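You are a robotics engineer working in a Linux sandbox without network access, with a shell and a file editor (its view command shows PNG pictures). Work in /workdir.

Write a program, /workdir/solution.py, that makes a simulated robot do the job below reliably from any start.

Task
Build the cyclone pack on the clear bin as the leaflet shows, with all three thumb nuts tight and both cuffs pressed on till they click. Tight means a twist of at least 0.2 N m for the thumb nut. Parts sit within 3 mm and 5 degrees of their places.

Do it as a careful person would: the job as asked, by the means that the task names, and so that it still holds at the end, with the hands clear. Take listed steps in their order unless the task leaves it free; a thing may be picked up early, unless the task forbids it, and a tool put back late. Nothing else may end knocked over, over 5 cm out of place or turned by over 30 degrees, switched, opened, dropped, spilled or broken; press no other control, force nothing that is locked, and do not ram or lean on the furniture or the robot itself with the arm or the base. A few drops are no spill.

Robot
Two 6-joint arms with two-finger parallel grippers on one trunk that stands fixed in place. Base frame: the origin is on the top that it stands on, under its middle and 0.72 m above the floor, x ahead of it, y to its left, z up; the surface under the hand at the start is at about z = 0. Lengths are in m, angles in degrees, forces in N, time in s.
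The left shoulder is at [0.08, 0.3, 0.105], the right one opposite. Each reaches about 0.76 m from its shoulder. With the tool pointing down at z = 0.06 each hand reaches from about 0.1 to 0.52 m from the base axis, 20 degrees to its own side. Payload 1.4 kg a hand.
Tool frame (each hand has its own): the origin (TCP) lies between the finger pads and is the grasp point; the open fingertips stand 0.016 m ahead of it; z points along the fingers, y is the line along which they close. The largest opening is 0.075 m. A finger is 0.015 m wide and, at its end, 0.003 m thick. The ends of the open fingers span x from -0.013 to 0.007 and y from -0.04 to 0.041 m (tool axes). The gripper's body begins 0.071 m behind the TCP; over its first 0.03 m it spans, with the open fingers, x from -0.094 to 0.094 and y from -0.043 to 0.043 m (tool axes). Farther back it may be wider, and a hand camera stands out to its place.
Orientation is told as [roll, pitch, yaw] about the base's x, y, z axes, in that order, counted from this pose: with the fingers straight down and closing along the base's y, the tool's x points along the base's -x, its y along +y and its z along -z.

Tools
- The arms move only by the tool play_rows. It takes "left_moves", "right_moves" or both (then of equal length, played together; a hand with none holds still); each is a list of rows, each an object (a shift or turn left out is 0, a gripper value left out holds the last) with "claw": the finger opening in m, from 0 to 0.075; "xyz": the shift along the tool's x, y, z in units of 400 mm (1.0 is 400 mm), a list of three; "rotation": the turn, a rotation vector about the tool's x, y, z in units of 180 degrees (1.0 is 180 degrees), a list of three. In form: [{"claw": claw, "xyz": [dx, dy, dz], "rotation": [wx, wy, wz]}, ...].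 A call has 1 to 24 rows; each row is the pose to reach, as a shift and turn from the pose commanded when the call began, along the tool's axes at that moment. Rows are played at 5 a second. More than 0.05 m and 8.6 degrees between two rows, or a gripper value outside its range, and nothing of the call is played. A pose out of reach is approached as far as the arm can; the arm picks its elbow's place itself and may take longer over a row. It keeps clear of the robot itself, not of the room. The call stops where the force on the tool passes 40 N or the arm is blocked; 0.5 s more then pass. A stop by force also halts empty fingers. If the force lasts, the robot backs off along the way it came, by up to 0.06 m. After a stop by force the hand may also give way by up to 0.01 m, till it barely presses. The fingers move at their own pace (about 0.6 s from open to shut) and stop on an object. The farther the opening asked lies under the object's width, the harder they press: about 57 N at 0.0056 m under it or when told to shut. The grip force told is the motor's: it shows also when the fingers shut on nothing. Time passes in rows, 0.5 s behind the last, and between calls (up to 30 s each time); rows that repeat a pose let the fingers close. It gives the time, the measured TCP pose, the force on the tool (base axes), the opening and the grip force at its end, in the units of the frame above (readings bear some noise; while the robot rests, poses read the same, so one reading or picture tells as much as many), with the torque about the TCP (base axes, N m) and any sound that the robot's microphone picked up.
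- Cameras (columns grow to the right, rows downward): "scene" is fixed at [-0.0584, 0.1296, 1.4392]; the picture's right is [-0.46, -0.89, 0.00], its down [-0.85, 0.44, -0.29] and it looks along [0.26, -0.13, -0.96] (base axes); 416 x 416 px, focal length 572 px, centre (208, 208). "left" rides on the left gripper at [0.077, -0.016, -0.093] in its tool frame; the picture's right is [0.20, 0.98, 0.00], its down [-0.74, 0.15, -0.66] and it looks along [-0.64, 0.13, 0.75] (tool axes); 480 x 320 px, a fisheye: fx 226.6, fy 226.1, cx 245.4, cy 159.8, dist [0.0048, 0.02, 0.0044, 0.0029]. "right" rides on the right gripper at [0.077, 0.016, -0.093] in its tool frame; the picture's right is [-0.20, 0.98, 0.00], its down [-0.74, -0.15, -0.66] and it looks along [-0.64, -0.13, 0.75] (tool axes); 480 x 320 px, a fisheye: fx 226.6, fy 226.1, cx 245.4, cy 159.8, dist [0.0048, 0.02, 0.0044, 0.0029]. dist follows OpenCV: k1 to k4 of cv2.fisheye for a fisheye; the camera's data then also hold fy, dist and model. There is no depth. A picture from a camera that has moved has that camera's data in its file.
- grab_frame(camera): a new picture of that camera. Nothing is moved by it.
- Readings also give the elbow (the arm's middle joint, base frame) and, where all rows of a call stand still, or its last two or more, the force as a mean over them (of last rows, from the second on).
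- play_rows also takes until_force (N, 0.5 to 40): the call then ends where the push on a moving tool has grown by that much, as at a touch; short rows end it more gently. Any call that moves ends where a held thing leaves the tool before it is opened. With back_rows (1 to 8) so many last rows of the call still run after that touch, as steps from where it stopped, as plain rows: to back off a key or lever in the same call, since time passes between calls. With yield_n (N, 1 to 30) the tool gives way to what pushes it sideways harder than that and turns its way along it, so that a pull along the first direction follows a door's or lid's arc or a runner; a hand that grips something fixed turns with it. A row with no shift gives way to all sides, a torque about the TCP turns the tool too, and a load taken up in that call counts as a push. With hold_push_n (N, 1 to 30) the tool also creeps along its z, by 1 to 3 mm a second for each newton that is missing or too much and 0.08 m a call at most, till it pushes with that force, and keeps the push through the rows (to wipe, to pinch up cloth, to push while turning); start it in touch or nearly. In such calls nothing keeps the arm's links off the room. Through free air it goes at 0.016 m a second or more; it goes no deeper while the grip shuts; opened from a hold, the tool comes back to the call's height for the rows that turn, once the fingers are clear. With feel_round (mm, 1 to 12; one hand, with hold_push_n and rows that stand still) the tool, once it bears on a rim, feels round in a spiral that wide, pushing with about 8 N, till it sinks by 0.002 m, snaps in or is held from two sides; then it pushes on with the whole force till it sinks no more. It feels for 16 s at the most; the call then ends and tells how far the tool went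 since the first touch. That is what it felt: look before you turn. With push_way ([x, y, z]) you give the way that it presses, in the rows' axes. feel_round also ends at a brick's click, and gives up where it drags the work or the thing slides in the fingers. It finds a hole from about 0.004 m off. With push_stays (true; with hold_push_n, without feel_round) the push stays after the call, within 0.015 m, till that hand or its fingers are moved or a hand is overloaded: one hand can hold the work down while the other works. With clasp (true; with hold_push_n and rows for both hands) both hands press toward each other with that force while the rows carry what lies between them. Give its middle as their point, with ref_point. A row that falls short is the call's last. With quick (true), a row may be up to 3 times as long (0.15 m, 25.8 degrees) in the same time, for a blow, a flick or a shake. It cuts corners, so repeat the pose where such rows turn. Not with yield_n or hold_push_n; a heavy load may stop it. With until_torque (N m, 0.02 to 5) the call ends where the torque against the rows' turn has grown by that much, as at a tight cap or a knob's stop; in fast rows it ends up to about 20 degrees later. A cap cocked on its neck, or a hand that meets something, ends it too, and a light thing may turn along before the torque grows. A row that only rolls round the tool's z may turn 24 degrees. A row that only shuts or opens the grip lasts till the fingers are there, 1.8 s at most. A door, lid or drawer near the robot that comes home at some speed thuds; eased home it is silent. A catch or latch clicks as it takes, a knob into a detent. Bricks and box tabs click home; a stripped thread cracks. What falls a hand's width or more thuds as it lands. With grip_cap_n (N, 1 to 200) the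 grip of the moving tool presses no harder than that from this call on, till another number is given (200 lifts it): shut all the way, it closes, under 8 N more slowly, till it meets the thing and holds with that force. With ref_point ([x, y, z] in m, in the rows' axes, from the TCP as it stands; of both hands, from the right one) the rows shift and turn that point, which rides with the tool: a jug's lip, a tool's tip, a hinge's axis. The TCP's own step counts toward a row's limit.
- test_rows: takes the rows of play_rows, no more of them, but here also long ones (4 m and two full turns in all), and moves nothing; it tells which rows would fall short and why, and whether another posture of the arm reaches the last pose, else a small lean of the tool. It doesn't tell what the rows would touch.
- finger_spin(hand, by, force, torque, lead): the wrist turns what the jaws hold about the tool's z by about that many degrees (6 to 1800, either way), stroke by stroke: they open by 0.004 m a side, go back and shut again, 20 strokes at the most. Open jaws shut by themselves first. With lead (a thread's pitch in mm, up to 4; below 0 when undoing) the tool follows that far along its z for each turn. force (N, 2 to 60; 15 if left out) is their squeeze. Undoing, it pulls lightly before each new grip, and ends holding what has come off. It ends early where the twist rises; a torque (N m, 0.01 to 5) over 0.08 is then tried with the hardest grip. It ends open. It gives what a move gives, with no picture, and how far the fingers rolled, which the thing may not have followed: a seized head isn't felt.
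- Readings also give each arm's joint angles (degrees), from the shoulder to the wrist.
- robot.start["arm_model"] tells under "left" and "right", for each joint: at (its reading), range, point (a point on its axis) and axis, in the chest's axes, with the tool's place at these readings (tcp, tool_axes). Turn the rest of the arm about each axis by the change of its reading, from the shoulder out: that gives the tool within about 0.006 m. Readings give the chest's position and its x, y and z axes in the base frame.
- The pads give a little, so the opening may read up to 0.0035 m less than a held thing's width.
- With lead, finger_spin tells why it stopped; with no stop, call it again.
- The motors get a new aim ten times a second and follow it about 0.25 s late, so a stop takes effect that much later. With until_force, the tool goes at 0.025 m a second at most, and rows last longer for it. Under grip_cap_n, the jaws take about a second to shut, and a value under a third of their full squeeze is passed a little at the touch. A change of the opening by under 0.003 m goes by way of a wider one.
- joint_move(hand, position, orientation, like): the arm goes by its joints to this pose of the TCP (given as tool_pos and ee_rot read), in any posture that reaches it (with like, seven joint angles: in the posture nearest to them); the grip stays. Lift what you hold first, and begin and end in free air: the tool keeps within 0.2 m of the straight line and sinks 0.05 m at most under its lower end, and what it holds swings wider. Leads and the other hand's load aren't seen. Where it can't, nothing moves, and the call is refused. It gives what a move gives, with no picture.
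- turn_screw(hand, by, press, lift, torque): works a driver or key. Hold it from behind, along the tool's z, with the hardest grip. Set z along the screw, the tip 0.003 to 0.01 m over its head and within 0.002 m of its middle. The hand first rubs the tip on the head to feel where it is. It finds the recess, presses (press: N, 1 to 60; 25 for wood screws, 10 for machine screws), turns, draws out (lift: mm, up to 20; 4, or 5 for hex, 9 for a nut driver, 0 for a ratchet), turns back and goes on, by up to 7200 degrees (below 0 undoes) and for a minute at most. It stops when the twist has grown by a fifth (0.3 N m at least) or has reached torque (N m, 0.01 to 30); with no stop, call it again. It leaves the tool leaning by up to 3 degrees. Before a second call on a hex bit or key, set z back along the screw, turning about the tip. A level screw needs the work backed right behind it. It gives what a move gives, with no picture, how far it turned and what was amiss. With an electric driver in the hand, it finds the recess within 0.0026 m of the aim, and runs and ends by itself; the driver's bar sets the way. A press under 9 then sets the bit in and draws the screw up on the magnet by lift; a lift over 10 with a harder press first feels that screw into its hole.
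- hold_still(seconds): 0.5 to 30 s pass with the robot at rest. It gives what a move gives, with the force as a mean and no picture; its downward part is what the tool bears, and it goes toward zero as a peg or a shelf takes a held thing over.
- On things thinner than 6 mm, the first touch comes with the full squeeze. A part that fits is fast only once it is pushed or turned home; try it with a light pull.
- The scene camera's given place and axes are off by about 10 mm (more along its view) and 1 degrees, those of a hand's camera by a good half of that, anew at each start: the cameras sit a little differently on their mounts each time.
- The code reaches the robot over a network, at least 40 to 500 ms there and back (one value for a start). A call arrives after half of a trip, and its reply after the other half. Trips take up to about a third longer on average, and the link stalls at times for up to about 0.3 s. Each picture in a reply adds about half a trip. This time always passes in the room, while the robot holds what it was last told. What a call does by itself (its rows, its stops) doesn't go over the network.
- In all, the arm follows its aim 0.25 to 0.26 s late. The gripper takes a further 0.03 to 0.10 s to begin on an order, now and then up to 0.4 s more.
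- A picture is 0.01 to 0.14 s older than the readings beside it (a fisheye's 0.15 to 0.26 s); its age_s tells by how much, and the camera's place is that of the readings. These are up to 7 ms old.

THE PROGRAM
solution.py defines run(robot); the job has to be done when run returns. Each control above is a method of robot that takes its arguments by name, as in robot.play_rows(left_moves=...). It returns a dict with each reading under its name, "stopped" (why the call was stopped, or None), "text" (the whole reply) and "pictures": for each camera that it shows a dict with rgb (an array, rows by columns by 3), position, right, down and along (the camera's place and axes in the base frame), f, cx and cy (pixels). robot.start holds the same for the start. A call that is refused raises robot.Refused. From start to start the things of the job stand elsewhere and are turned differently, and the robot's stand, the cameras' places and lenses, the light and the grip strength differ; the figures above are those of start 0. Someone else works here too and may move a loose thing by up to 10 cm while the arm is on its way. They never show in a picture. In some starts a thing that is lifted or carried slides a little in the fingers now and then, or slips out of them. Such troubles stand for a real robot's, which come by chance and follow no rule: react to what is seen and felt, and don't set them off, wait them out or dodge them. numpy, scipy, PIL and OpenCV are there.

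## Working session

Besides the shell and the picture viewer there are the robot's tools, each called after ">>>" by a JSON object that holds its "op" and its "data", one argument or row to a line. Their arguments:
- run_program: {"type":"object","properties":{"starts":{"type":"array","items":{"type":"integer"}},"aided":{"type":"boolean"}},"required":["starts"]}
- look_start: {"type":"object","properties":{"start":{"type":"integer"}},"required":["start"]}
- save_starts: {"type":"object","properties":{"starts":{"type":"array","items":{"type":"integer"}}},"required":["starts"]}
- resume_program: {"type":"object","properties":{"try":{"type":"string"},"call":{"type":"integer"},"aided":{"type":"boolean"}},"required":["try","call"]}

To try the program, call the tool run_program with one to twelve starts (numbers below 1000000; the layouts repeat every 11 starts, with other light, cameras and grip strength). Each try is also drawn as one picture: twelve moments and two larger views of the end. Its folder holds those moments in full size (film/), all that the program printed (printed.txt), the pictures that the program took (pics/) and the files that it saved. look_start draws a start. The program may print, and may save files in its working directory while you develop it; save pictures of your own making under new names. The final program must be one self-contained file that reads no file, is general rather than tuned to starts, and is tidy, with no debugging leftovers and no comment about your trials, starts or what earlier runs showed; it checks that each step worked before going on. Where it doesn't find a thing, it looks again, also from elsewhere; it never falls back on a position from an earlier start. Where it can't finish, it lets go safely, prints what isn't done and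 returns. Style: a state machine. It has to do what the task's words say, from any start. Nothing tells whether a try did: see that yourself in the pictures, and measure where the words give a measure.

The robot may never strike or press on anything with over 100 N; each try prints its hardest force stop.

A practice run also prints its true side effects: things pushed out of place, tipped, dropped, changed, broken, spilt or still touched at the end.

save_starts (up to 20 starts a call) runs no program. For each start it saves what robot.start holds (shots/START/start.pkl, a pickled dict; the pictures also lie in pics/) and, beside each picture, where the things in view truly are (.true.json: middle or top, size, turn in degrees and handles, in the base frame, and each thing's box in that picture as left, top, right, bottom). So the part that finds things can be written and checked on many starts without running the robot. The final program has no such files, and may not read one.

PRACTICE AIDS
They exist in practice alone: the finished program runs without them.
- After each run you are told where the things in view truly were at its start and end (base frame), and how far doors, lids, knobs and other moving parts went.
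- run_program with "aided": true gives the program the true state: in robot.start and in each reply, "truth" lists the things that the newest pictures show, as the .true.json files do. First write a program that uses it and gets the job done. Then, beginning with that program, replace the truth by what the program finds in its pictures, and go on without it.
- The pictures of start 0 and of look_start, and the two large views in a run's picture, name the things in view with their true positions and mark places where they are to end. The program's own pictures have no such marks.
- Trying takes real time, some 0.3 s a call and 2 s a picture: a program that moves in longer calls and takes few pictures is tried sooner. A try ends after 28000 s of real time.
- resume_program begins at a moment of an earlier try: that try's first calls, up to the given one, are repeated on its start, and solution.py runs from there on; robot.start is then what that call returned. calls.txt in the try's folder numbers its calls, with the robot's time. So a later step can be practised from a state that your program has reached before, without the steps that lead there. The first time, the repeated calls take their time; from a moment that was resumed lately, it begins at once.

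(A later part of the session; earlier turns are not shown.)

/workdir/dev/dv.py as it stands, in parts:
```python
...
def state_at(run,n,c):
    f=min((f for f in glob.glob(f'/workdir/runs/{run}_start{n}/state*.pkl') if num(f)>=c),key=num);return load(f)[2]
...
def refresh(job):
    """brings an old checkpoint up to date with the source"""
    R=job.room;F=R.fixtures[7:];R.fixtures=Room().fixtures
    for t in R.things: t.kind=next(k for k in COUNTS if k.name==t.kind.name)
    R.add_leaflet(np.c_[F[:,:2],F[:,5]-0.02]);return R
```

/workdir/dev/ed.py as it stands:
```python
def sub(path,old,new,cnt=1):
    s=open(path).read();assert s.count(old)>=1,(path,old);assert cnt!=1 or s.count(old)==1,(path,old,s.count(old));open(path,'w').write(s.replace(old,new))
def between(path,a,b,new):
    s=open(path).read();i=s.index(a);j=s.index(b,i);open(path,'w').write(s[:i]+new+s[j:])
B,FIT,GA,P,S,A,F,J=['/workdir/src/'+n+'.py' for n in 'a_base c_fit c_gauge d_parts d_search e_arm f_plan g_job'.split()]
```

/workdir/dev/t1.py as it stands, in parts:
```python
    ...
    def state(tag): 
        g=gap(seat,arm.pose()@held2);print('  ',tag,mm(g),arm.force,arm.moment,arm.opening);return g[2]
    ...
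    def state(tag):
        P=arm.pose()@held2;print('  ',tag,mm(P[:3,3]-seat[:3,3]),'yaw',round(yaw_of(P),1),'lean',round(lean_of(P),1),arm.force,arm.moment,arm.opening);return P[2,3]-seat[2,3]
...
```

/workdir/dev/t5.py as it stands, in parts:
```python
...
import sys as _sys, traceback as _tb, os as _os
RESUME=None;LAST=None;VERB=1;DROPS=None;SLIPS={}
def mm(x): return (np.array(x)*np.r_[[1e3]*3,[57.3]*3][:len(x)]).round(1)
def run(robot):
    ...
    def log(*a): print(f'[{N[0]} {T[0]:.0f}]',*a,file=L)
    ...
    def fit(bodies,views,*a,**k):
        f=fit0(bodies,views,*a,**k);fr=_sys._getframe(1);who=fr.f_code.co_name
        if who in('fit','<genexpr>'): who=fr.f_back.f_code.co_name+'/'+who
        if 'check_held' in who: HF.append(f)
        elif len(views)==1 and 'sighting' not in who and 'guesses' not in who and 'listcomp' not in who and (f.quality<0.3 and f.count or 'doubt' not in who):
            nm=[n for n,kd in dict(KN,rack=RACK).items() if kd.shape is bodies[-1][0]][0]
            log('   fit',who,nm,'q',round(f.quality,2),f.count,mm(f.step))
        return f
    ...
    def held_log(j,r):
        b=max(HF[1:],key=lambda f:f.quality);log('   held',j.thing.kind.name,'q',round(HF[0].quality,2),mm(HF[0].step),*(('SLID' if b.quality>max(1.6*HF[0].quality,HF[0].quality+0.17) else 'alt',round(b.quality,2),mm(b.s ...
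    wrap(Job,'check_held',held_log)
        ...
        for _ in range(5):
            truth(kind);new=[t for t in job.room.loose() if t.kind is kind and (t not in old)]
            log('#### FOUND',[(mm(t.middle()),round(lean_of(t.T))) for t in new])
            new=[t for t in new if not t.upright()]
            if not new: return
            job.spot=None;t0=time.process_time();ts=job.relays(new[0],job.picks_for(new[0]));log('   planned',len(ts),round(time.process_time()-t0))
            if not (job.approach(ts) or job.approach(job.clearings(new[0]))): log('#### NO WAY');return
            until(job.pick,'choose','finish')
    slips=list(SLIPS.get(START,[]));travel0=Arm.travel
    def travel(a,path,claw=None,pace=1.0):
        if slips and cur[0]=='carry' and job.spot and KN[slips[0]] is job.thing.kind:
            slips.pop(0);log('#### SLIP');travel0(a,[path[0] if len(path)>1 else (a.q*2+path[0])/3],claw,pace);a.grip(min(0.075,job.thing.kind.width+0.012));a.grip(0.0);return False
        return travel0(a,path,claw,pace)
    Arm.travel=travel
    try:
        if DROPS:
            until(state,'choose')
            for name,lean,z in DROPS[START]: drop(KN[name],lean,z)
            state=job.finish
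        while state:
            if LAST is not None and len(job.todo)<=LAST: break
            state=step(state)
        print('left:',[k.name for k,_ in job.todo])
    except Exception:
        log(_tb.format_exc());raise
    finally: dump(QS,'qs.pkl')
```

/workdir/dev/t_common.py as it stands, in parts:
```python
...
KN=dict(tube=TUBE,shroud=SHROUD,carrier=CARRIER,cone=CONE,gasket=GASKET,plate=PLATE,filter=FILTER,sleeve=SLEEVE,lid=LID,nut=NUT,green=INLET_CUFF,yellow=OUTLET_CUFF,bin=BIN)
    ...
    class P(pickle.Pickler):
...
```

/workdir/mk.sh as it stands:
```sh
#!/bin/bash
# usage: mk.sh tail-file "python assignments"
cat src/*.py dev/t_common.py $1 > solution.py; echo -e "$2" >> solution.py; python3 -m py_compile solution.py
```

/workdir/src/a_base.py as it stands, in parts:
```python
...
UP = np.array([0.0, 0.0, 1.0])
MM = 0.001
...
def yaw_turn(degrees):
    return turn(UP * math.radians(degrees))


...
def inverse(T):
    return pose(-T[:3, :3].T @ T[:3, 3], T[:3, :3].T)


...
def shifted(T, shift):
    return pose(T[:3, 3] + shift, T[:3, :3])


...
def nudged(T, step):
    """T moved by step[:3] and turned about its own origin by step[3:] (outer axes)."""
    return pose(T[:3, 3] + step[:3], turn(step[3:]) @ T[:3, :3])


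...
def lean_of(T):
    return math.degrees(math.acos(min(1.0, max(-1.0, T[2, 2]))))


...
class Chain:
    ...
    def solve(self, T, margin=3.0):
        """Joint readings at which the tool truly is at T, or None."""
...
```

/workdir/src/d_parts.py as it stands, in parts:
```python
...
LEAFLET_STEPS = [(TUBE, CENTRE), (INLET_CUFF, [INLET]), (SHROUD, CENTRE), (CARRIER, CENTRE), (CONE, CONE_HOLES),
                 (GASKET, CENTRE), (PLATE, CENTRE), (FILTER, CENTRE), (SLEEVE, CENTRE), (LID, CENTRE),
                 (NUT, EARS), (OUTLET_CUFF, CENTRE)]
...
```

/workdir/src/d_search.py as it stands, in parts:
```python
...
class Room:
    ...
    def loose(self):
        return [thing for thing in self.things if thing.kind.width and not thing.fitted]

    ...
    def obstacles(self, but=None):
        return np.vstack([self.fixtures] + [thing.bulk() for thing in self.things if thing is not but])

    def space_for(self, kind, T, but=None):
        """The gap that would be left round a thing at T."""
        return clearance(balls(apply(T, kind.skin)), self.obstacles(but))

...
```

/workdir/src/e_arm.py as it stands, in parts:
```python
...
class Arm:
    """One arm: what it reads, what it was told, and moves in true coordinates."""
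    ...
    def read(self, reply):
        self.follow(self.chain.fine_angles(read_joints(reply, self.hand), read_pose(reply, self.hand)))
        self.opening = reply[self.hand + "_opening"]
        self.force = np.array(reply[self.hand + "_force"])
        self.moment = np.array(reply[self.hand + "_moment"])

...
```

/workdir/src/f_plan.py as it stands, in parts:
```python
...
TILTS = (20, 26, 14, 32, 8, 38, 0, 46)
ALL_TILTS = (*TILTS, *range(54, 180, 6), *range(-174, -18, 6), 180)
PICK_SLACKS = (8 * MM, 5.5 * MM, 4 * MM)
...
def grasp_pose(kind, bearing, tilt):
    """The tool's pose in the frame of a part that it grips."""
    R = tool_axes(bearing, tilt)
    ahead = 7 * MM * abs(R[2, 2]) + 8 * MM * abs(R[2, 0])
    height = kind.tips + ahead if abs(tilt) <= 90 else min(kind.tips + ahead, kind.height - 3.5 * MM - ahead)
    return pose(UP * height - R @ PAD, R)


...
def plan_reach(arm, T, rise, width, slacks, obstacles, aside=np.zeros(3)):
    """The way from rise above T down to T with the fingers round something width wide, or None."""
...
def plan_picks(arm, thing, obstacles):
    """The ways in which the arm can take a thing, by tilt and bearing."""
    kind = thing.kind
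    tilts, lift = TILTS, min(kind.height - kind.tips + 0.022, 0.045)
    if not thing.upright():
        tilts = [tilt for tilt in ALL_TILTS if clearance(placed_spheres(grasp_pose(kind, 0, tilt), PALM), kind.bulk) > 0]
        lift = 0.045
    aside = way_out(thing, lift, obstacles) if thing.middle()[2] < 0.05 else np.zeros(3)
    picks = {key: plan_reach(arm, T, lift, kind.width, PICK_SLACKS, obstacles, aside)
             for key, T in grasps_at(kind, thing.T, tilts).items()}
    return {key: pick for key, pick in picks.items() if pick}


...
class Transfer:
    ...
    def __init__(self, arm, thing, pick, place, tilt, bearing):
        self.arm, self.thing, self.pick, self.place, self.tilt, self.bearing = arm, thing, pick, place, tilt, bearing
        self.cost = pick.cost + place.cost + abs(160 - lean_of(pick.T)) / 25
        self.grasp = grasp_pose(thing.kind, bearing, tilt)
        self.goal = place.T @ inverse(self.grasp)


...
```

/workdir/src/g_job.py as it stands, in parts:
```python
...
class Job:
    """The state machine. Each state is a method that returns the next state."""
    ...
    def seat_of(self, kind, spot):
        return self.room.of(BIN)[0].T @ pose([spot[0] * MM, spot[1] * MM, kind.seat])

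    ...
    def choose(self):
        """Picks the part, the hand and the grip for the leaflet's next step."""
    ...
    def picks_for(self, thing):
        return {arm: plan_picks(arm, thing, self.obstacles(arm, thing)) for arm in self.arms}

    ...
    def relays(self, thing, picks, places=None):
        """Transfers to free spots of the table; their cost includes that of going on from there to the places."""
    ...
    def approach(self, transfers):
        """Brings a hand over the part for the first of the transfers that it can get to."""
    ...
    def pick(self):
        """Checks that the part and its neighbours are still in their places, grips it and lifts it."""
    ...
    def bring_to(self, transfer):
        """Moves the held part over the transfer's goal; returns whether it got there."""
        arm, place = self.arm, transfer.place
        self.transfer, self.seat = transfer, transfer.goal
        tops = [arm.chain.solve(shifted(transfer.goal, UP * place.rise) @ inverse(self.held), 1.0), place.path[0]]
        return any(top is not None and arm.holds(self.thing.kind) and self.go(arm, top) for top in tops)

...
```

```bash
cd /workdir; cat > dev/mc.py <<'EOF'
exec(open('/workdir/dev/dv.py').read())
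Arm.allows=lambda *a:True
def travel(a,path,claw=None,pace=1): a.q=path[-1];return True
Arm.travel=travel
Job.setback=lambda j,t,s:None
def scene(n,k,seed):
    rng=np.random.default_rng(seed)
    job=state_at('024',n,0);R=refresh(job)
    job.todo=[(kind,spot) for kind,spots in LEAFLET_STEPS for spot in spots]
    for kind,spot in job.todo[:k]:
        ts=[t for t in R.loose() if t.kind is kind];t=ts[rng.integers(len(ts))];t.T=job.seat_of(kind,spot);t.fitted=True
    job.todo=job.todo[k:];kind=job.todo[0][0]
    ts=[t for t in R.loose() if t.kind is kind];th=ts[rng.integers(len(ts))]
    for t in ts:
        if t is not th: spot=job.todo[0][1];job.todo.pop(0);t.T=job.seat_of(kind,spot);t.fitted=True
    for _ in range(100):
        a=rng.uniform(0,6.283);T=shifted(th.T,rng.uniform(.05,.1)*np.array([np.cos(a),np.sin(a),0]))
        if R.space_for(kind,T,th)>2*MM and abs(T[1,3])<0.40-0.5*kind.radius and 0.02<T[0,3]<0.72: th.T=T;return job,th
    return None,None
def play(job,th):
    hist=[]
    for _ in range(5):
        s=job.choose()
        if s is None: return False,hist
        tr=job.transfer;job.arm.q=job.arm.chain.solve(shifted(tr.pick.T,tr.pick.aside+UP*(tr.pick.rise+3*MM)),0.0)
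        if job.arm.q is None: job.arm.q=tr.pick.path[0]
        job.held=inverse(tr.grasp);job.arm.claw=0;job.arm.opening=job.thing.kind.width-MM
        ok=job.bring_to(tr);job.held=None;hist.append((job.thing.kind.name[-5:],tr.arm.hand[0],tr.tilt,round(tr.cost,1),bool(job.spot))+(() if ok else('BARRED',)))
        if not ok: return False,hist
        if job.spot: return True,hist
        job.thing.T=tr.goal
    return False,hist
if __name__=='__main__' and len(sys.argv)>2:
  for seed in range(int(sys.argv[1]),int(sys.argv[2]),2):
    rng=np.random.default_rng(seed);n=int(rng.integers(12,23));k=int(rng.integers(19));job,th=scene(n,k,seed)
    if job is None: continue
    p=th.T[:2,3].round(3);t=time.process_time();ok,hist=play(job,th)
    print(seed,n,k,'ok' if ok else 'FAIL',th.kind.name[-8:],p,f'{time.process_time()-t:.0f}s',hist,flush=True)
EOF
(timeout 560 python3 dev/mc.py 0 600 > /tmp/m0 2>&1 & timeout 560 python3 dev/mc.py 1 600 > /tmp/m1 2>&1; wait); cat /tmp/m0 /tmp/m1 | wc -l; grep -hv " ok " /tmp/m0 /tmp/m1 | sed 's/np.float64//g'
```

```text
267
14 13 15 FAIL humb nut [ 0.493 -0.02 ] 1s []
26 21 9 FAIL ple cone [ 0.044 -0.24 ] 2s []
54 15 4 FAIL ple cone [ 0.113 -0.284] 2s []
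220 20 16 FAIL humb nut [0.475 0.001] 2s []
93 22 18 FAIL let cuff [ 0.155 -0.346] 1s []
117 13 16 FAIL humb nut [ 0.486 -0.014] 2s []
137 17 16 FAIL humb nut [0.468 0.039] 3s []
217 20 16 FAIL humb nut [0.465 0.004] 2s []
223 15 16 FAIL humb nut [ 0.472 -0.   ] 2s []
255 13 15 FAIL humb nut [0.479 0.003] 2s []
```

```bash
cd /workdir; cat > /tmp/v5.py <<'EOF'
exec(open('/workdir/dev/mc.py').read())
for seed in (14,26,54,220,93,117,137,217,223,255):
    rng=np.random.default_rng(seed);n=int(rng.integers(12,23));k=int(rng.integers(19));job,th=scene(n,k,seed);out=[]
    for roll in (0,10,20):
      rows=[]
      for arm in job.arms:
        obs=job.obstacles(arm,th)
        for tilt in range(-40,50,6):
          for b in range(0,360,5):
            for sg in {roll,-roll}:
              G=grasp_pose(th.kind,b,tilt);G=nudged(G,np.r_[0,0,0.002*(roll>0)+0.012*math.sin(math.radians(roll)),yaw_turn(b)[:,0]*math.radians(sg)])
              r=plan_reach(arm,th.T@G,0.033,th.kind.width,PICK_SLACKS,obs)
              if r: rows.append((round(r.room*1e3),arm.hand[0],tilt,b,round(r.cost,1)))
      rows.sort(key=lambda r:r[4]);out.append((roll,len(rows),rows[:2]))
    print(seed,th.kind.name[-4:],th.T[:2,3].round(3),str(out).replace('np.float64',''),flush=True)
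EOF
timeout 550 python3 /tmp/v5.py
```

```text
14  nut [ 0.493 -0.02 ] [(0, 25, [(16, 'r', -16, 280, (0.4)), (15, 'r', -16, 275, (0.5))]), (10, 97, [(9, 'r', 44, 70, (0.4)), (9, 'r', 44, 75, (0.4))]), (20, 53, [(15, 'r', 26, 50, (0.1)), (16, 'r', 26, 55, (0.1))])]
26 cone [ 0.044 -0.24 ] [(0, 0, []), (10, 0, []), (20, 0, [])]
54 cone [ 0.113 -0.284] [(0, 0, []), (10, 0, []), (20, 0, [])]
220  nut [0.475 0.001] [(0, 41, [(12, 'l', -28, 75, (0.4)), (12, 'r', -28, 285, (0.4))]), (10, 82, [(13, 'l', -34, 80, (0.5)), (13, 'r', -34, 280, (0.5))]), (20, 49, [(11, 'l', 44, 275, (0.3)), (11, 'r', 44, 85, (0.3))])]
93 cuff [ 0.155 -0.346] [(0, 62, [(24, 'r', -40, 0, (0.5)), (28, 'r', -40, 5, (0.5))]), (10, 148, [(23, 'r', -40, 0, (0.5)), (23, 'r', -40, 5, (0.5))]), (20, 165, [(17, 'r', -34, 355, (0.7)), (12, 'r', -34, 0, (1.0))])]
117  nut [ 0.486 -0.014] [(0, 26, [(10, 'r', -16, 280, (0.6)), (8, 'l', -34, 75, (0.7))]), (10, 69, [(8, 'l', -28, 70, (0.6)), (8, 'l', -34, 75, (0.7))]), (20, 45, [(12, 'r', 44, 65, (0.2)), (12, 'r', 44, 70, (0.2))])]
137  nut [0.468 0.039] [(0, 0, []), (10, 60, [(6, 'l', 38, 310, (0.7)), (6, 'l', 44, 310, (0.7))]), (20, 83, [(12, 'l', 14, 330, (0.1)), (12, 'l', 20, 325, (0.1))])]
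217  nut [0.465 0.004] [(0, 43, [(6, 'l', -34, 70, (0.9)), (6, 'r', -34, 290, (0.9))]), (10, 14, [(8, 'l', -34, 80, (0.8)), (8, 'r', -34, 280, (0.8))]), (20, 30, [(6, 'l', 44, 275, (0.8)), (6, 'l', 44, 280, (0.8))])]
223  nut [ 0.472 -0.   ] [(0, 36, [(8, 'l', -34, 75, (0.8)), (7, 'l', -28, 70, (0.8))]), (10, 32, [(10, 'l', -34, 80, (0.7)), (10, 'r', -34, 280, (0.7))]), (20, 35, [(7, 'l', 44, 280, (0.6)), (7, 'r', 44, 75, (0.6))])]
255  nut [0.479 0.003] [(0, 29, [(6, 'l', -34, 75, (1.0)), (6, 'l', -34, 80, (1.0))]), (10, 10, [(7, 'l', -34, 85, (0.8)), (7, 'l', -28, 85, (1.0))]), (20, 19, [(6, 'l', 44, 275, (0.8)), (6, 'l', 44, 280, (0.8))])]
```

```bash
cd /workdir; cat > /tmp/e8.py <<'EOF'
exec(open('/workdir/dev/ed.py').read())
sub(F,'''ALL_TILTS =''','''BACK_TILTS = (-16, -25, -34, -40)
ALL_TILTS =''')
sub(F,'tilts, lift = TILTS, min(','tilts, lift = TILTS + BACK_TILTS, min(')
sub(F,'''abs(160 - lean_of(pick.T)) / 25
''','''abs(160 - lean_of(pick.T)) / 25 + 1.5 * (tilt in BACK_TILTS)
''')
EOF
python3 /tmp/e8.py
(timeout 560 python3 dev/mc.py 0 1000 > /tmp/m0 2>&1 & timeout 560 python3 dev/mc.py 1 1000 > /tmp/m1 2>&1; wait); cat /tmp/m0 /tmp/m1 | wc -l; grep -h "FAIL\|Err\|', -" /tmp/m0 /tmp/m1 | sed 's/np.float64//g'
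```

```text
226
14 13 15 ok humb nut [ 0.493 -0.02 ] 19s [('b nut', 'r', -16, (2.8), False), ('b nut', 'r', 20, (0.3), True)]
26 21 9 FAIL ple cone [ 0.044 -0.24 ] 2s []
54 15 4 FAIL ple cone [ 0.113 -0.284] 2s []
220 20 16 ok humb nut [0.475 0.001] 16s [('b nut', 'r', -25, (2.7), False), ('b nut', 'r', 20, (0.4), True)]
93 22 18 ok let cuff [ 0.155 -0.346] 28s [(' cuff', 'r', -34, (3.9), False), (' cuff', 'l', 32, (1.0), True)]
117 13 16 ok humb nut [ 0.486 -0.014] 24s [('b nut', 'r', -16, (2.9), False), ('b nut', 'r', 20, (0.4), True)]
137 17 16 FAIL humb nut [0.468 0.039] 3s []
143 22 7 ok ple cone [ 0.157 -0.345] 27s [(' cone', 'r', -25, (4.8), False), (' cone', 'l', 26, (2.0), True)]
```

```bash
cd /workdir; python3 - <<'EOF'
s=open('dev/t5.py').read()
s=s.replace("DROPS=None;SLIPS={}","DROPS=None;SLIPS={};BACK={}")
s=s.replace("'SLID' if b.quality>max(1.6*HF[0].quality,HF[0].quality+0.17) else 'alt'","'SLID' if j.held is j.gripped else 'alt'")
s=s.replace("if b.quality>HF[0].quality+0.03 else ()","if b.quality>HF[0].quality+0.08 else ()")
s=s.replace("if who in('fit','<genexpr>'): who","if who in('fit','<genexpr>','<listcomp>'): who")
s=s.replace("and 'guesses' not in who and","and 'guesses' not in who and 'refined' not in who and 'take_stock' not in who and 'adopt' not in who and")
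s=s.replace("""            if LAST is not None and""","""            if state.__name__=='choose' and back and job.todo and job.todo[0][0] is KN[back[0]]:
                kind=KN[back.pop(0)];job.spot=None;log('#### BACK',kind.name)
                for th in [t for t in job.room.loose() if t.kind is kind]:
                    picks={a:{k:p for k,p in P.items() if k[0]<0} for a,P in job.picks_for(th).items()}
                    if job.approach(job.relays(th,picks)): state=job.pick;break
            if LAST is not None and""")
s=s.replace("    slips=list(","    back=list(BACK.get(START,[]));slips=list(")
open('dev/t5.py','w').write(s)
EOF
grep -n "KN *=" dev/t_common.py
./mk.sh dev/t5.py "SLIPS={23:['cone','nut'],24:['tube','plate'],25:['green','sleeve'],26:['carrier','yellow'],27:['shroud','nut'],28:['gasket','cone'],29:['filter','lid'],30:['nut','cone'],31:['lid','green'],32:['cone','yellow'],33:['plate','nut']}\nBACK={23:['green','nut'],24:['cone','yellow'],25:['tube','nut'],26:['cone','nut'],27:['green','filter'],28:['shroud','nut'],29:['cone','sleeve'],30:['carrier','yellow'],31:['cone','nut'],32:['gasket','nut'],33:['tube','cone']}"
```

```text
3:KN=dict(tube=TUBE,shroud=SHROUD,carrier=CARRIER,cone=CONE,gasket=GASKET,plate=PLATE,filter=FILTER,sleeve=SLEEVE,lid=LID,nut=NUT,green=INLET_CUFF,yellow=OUTLET_CUFF,bin=BIN)
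```

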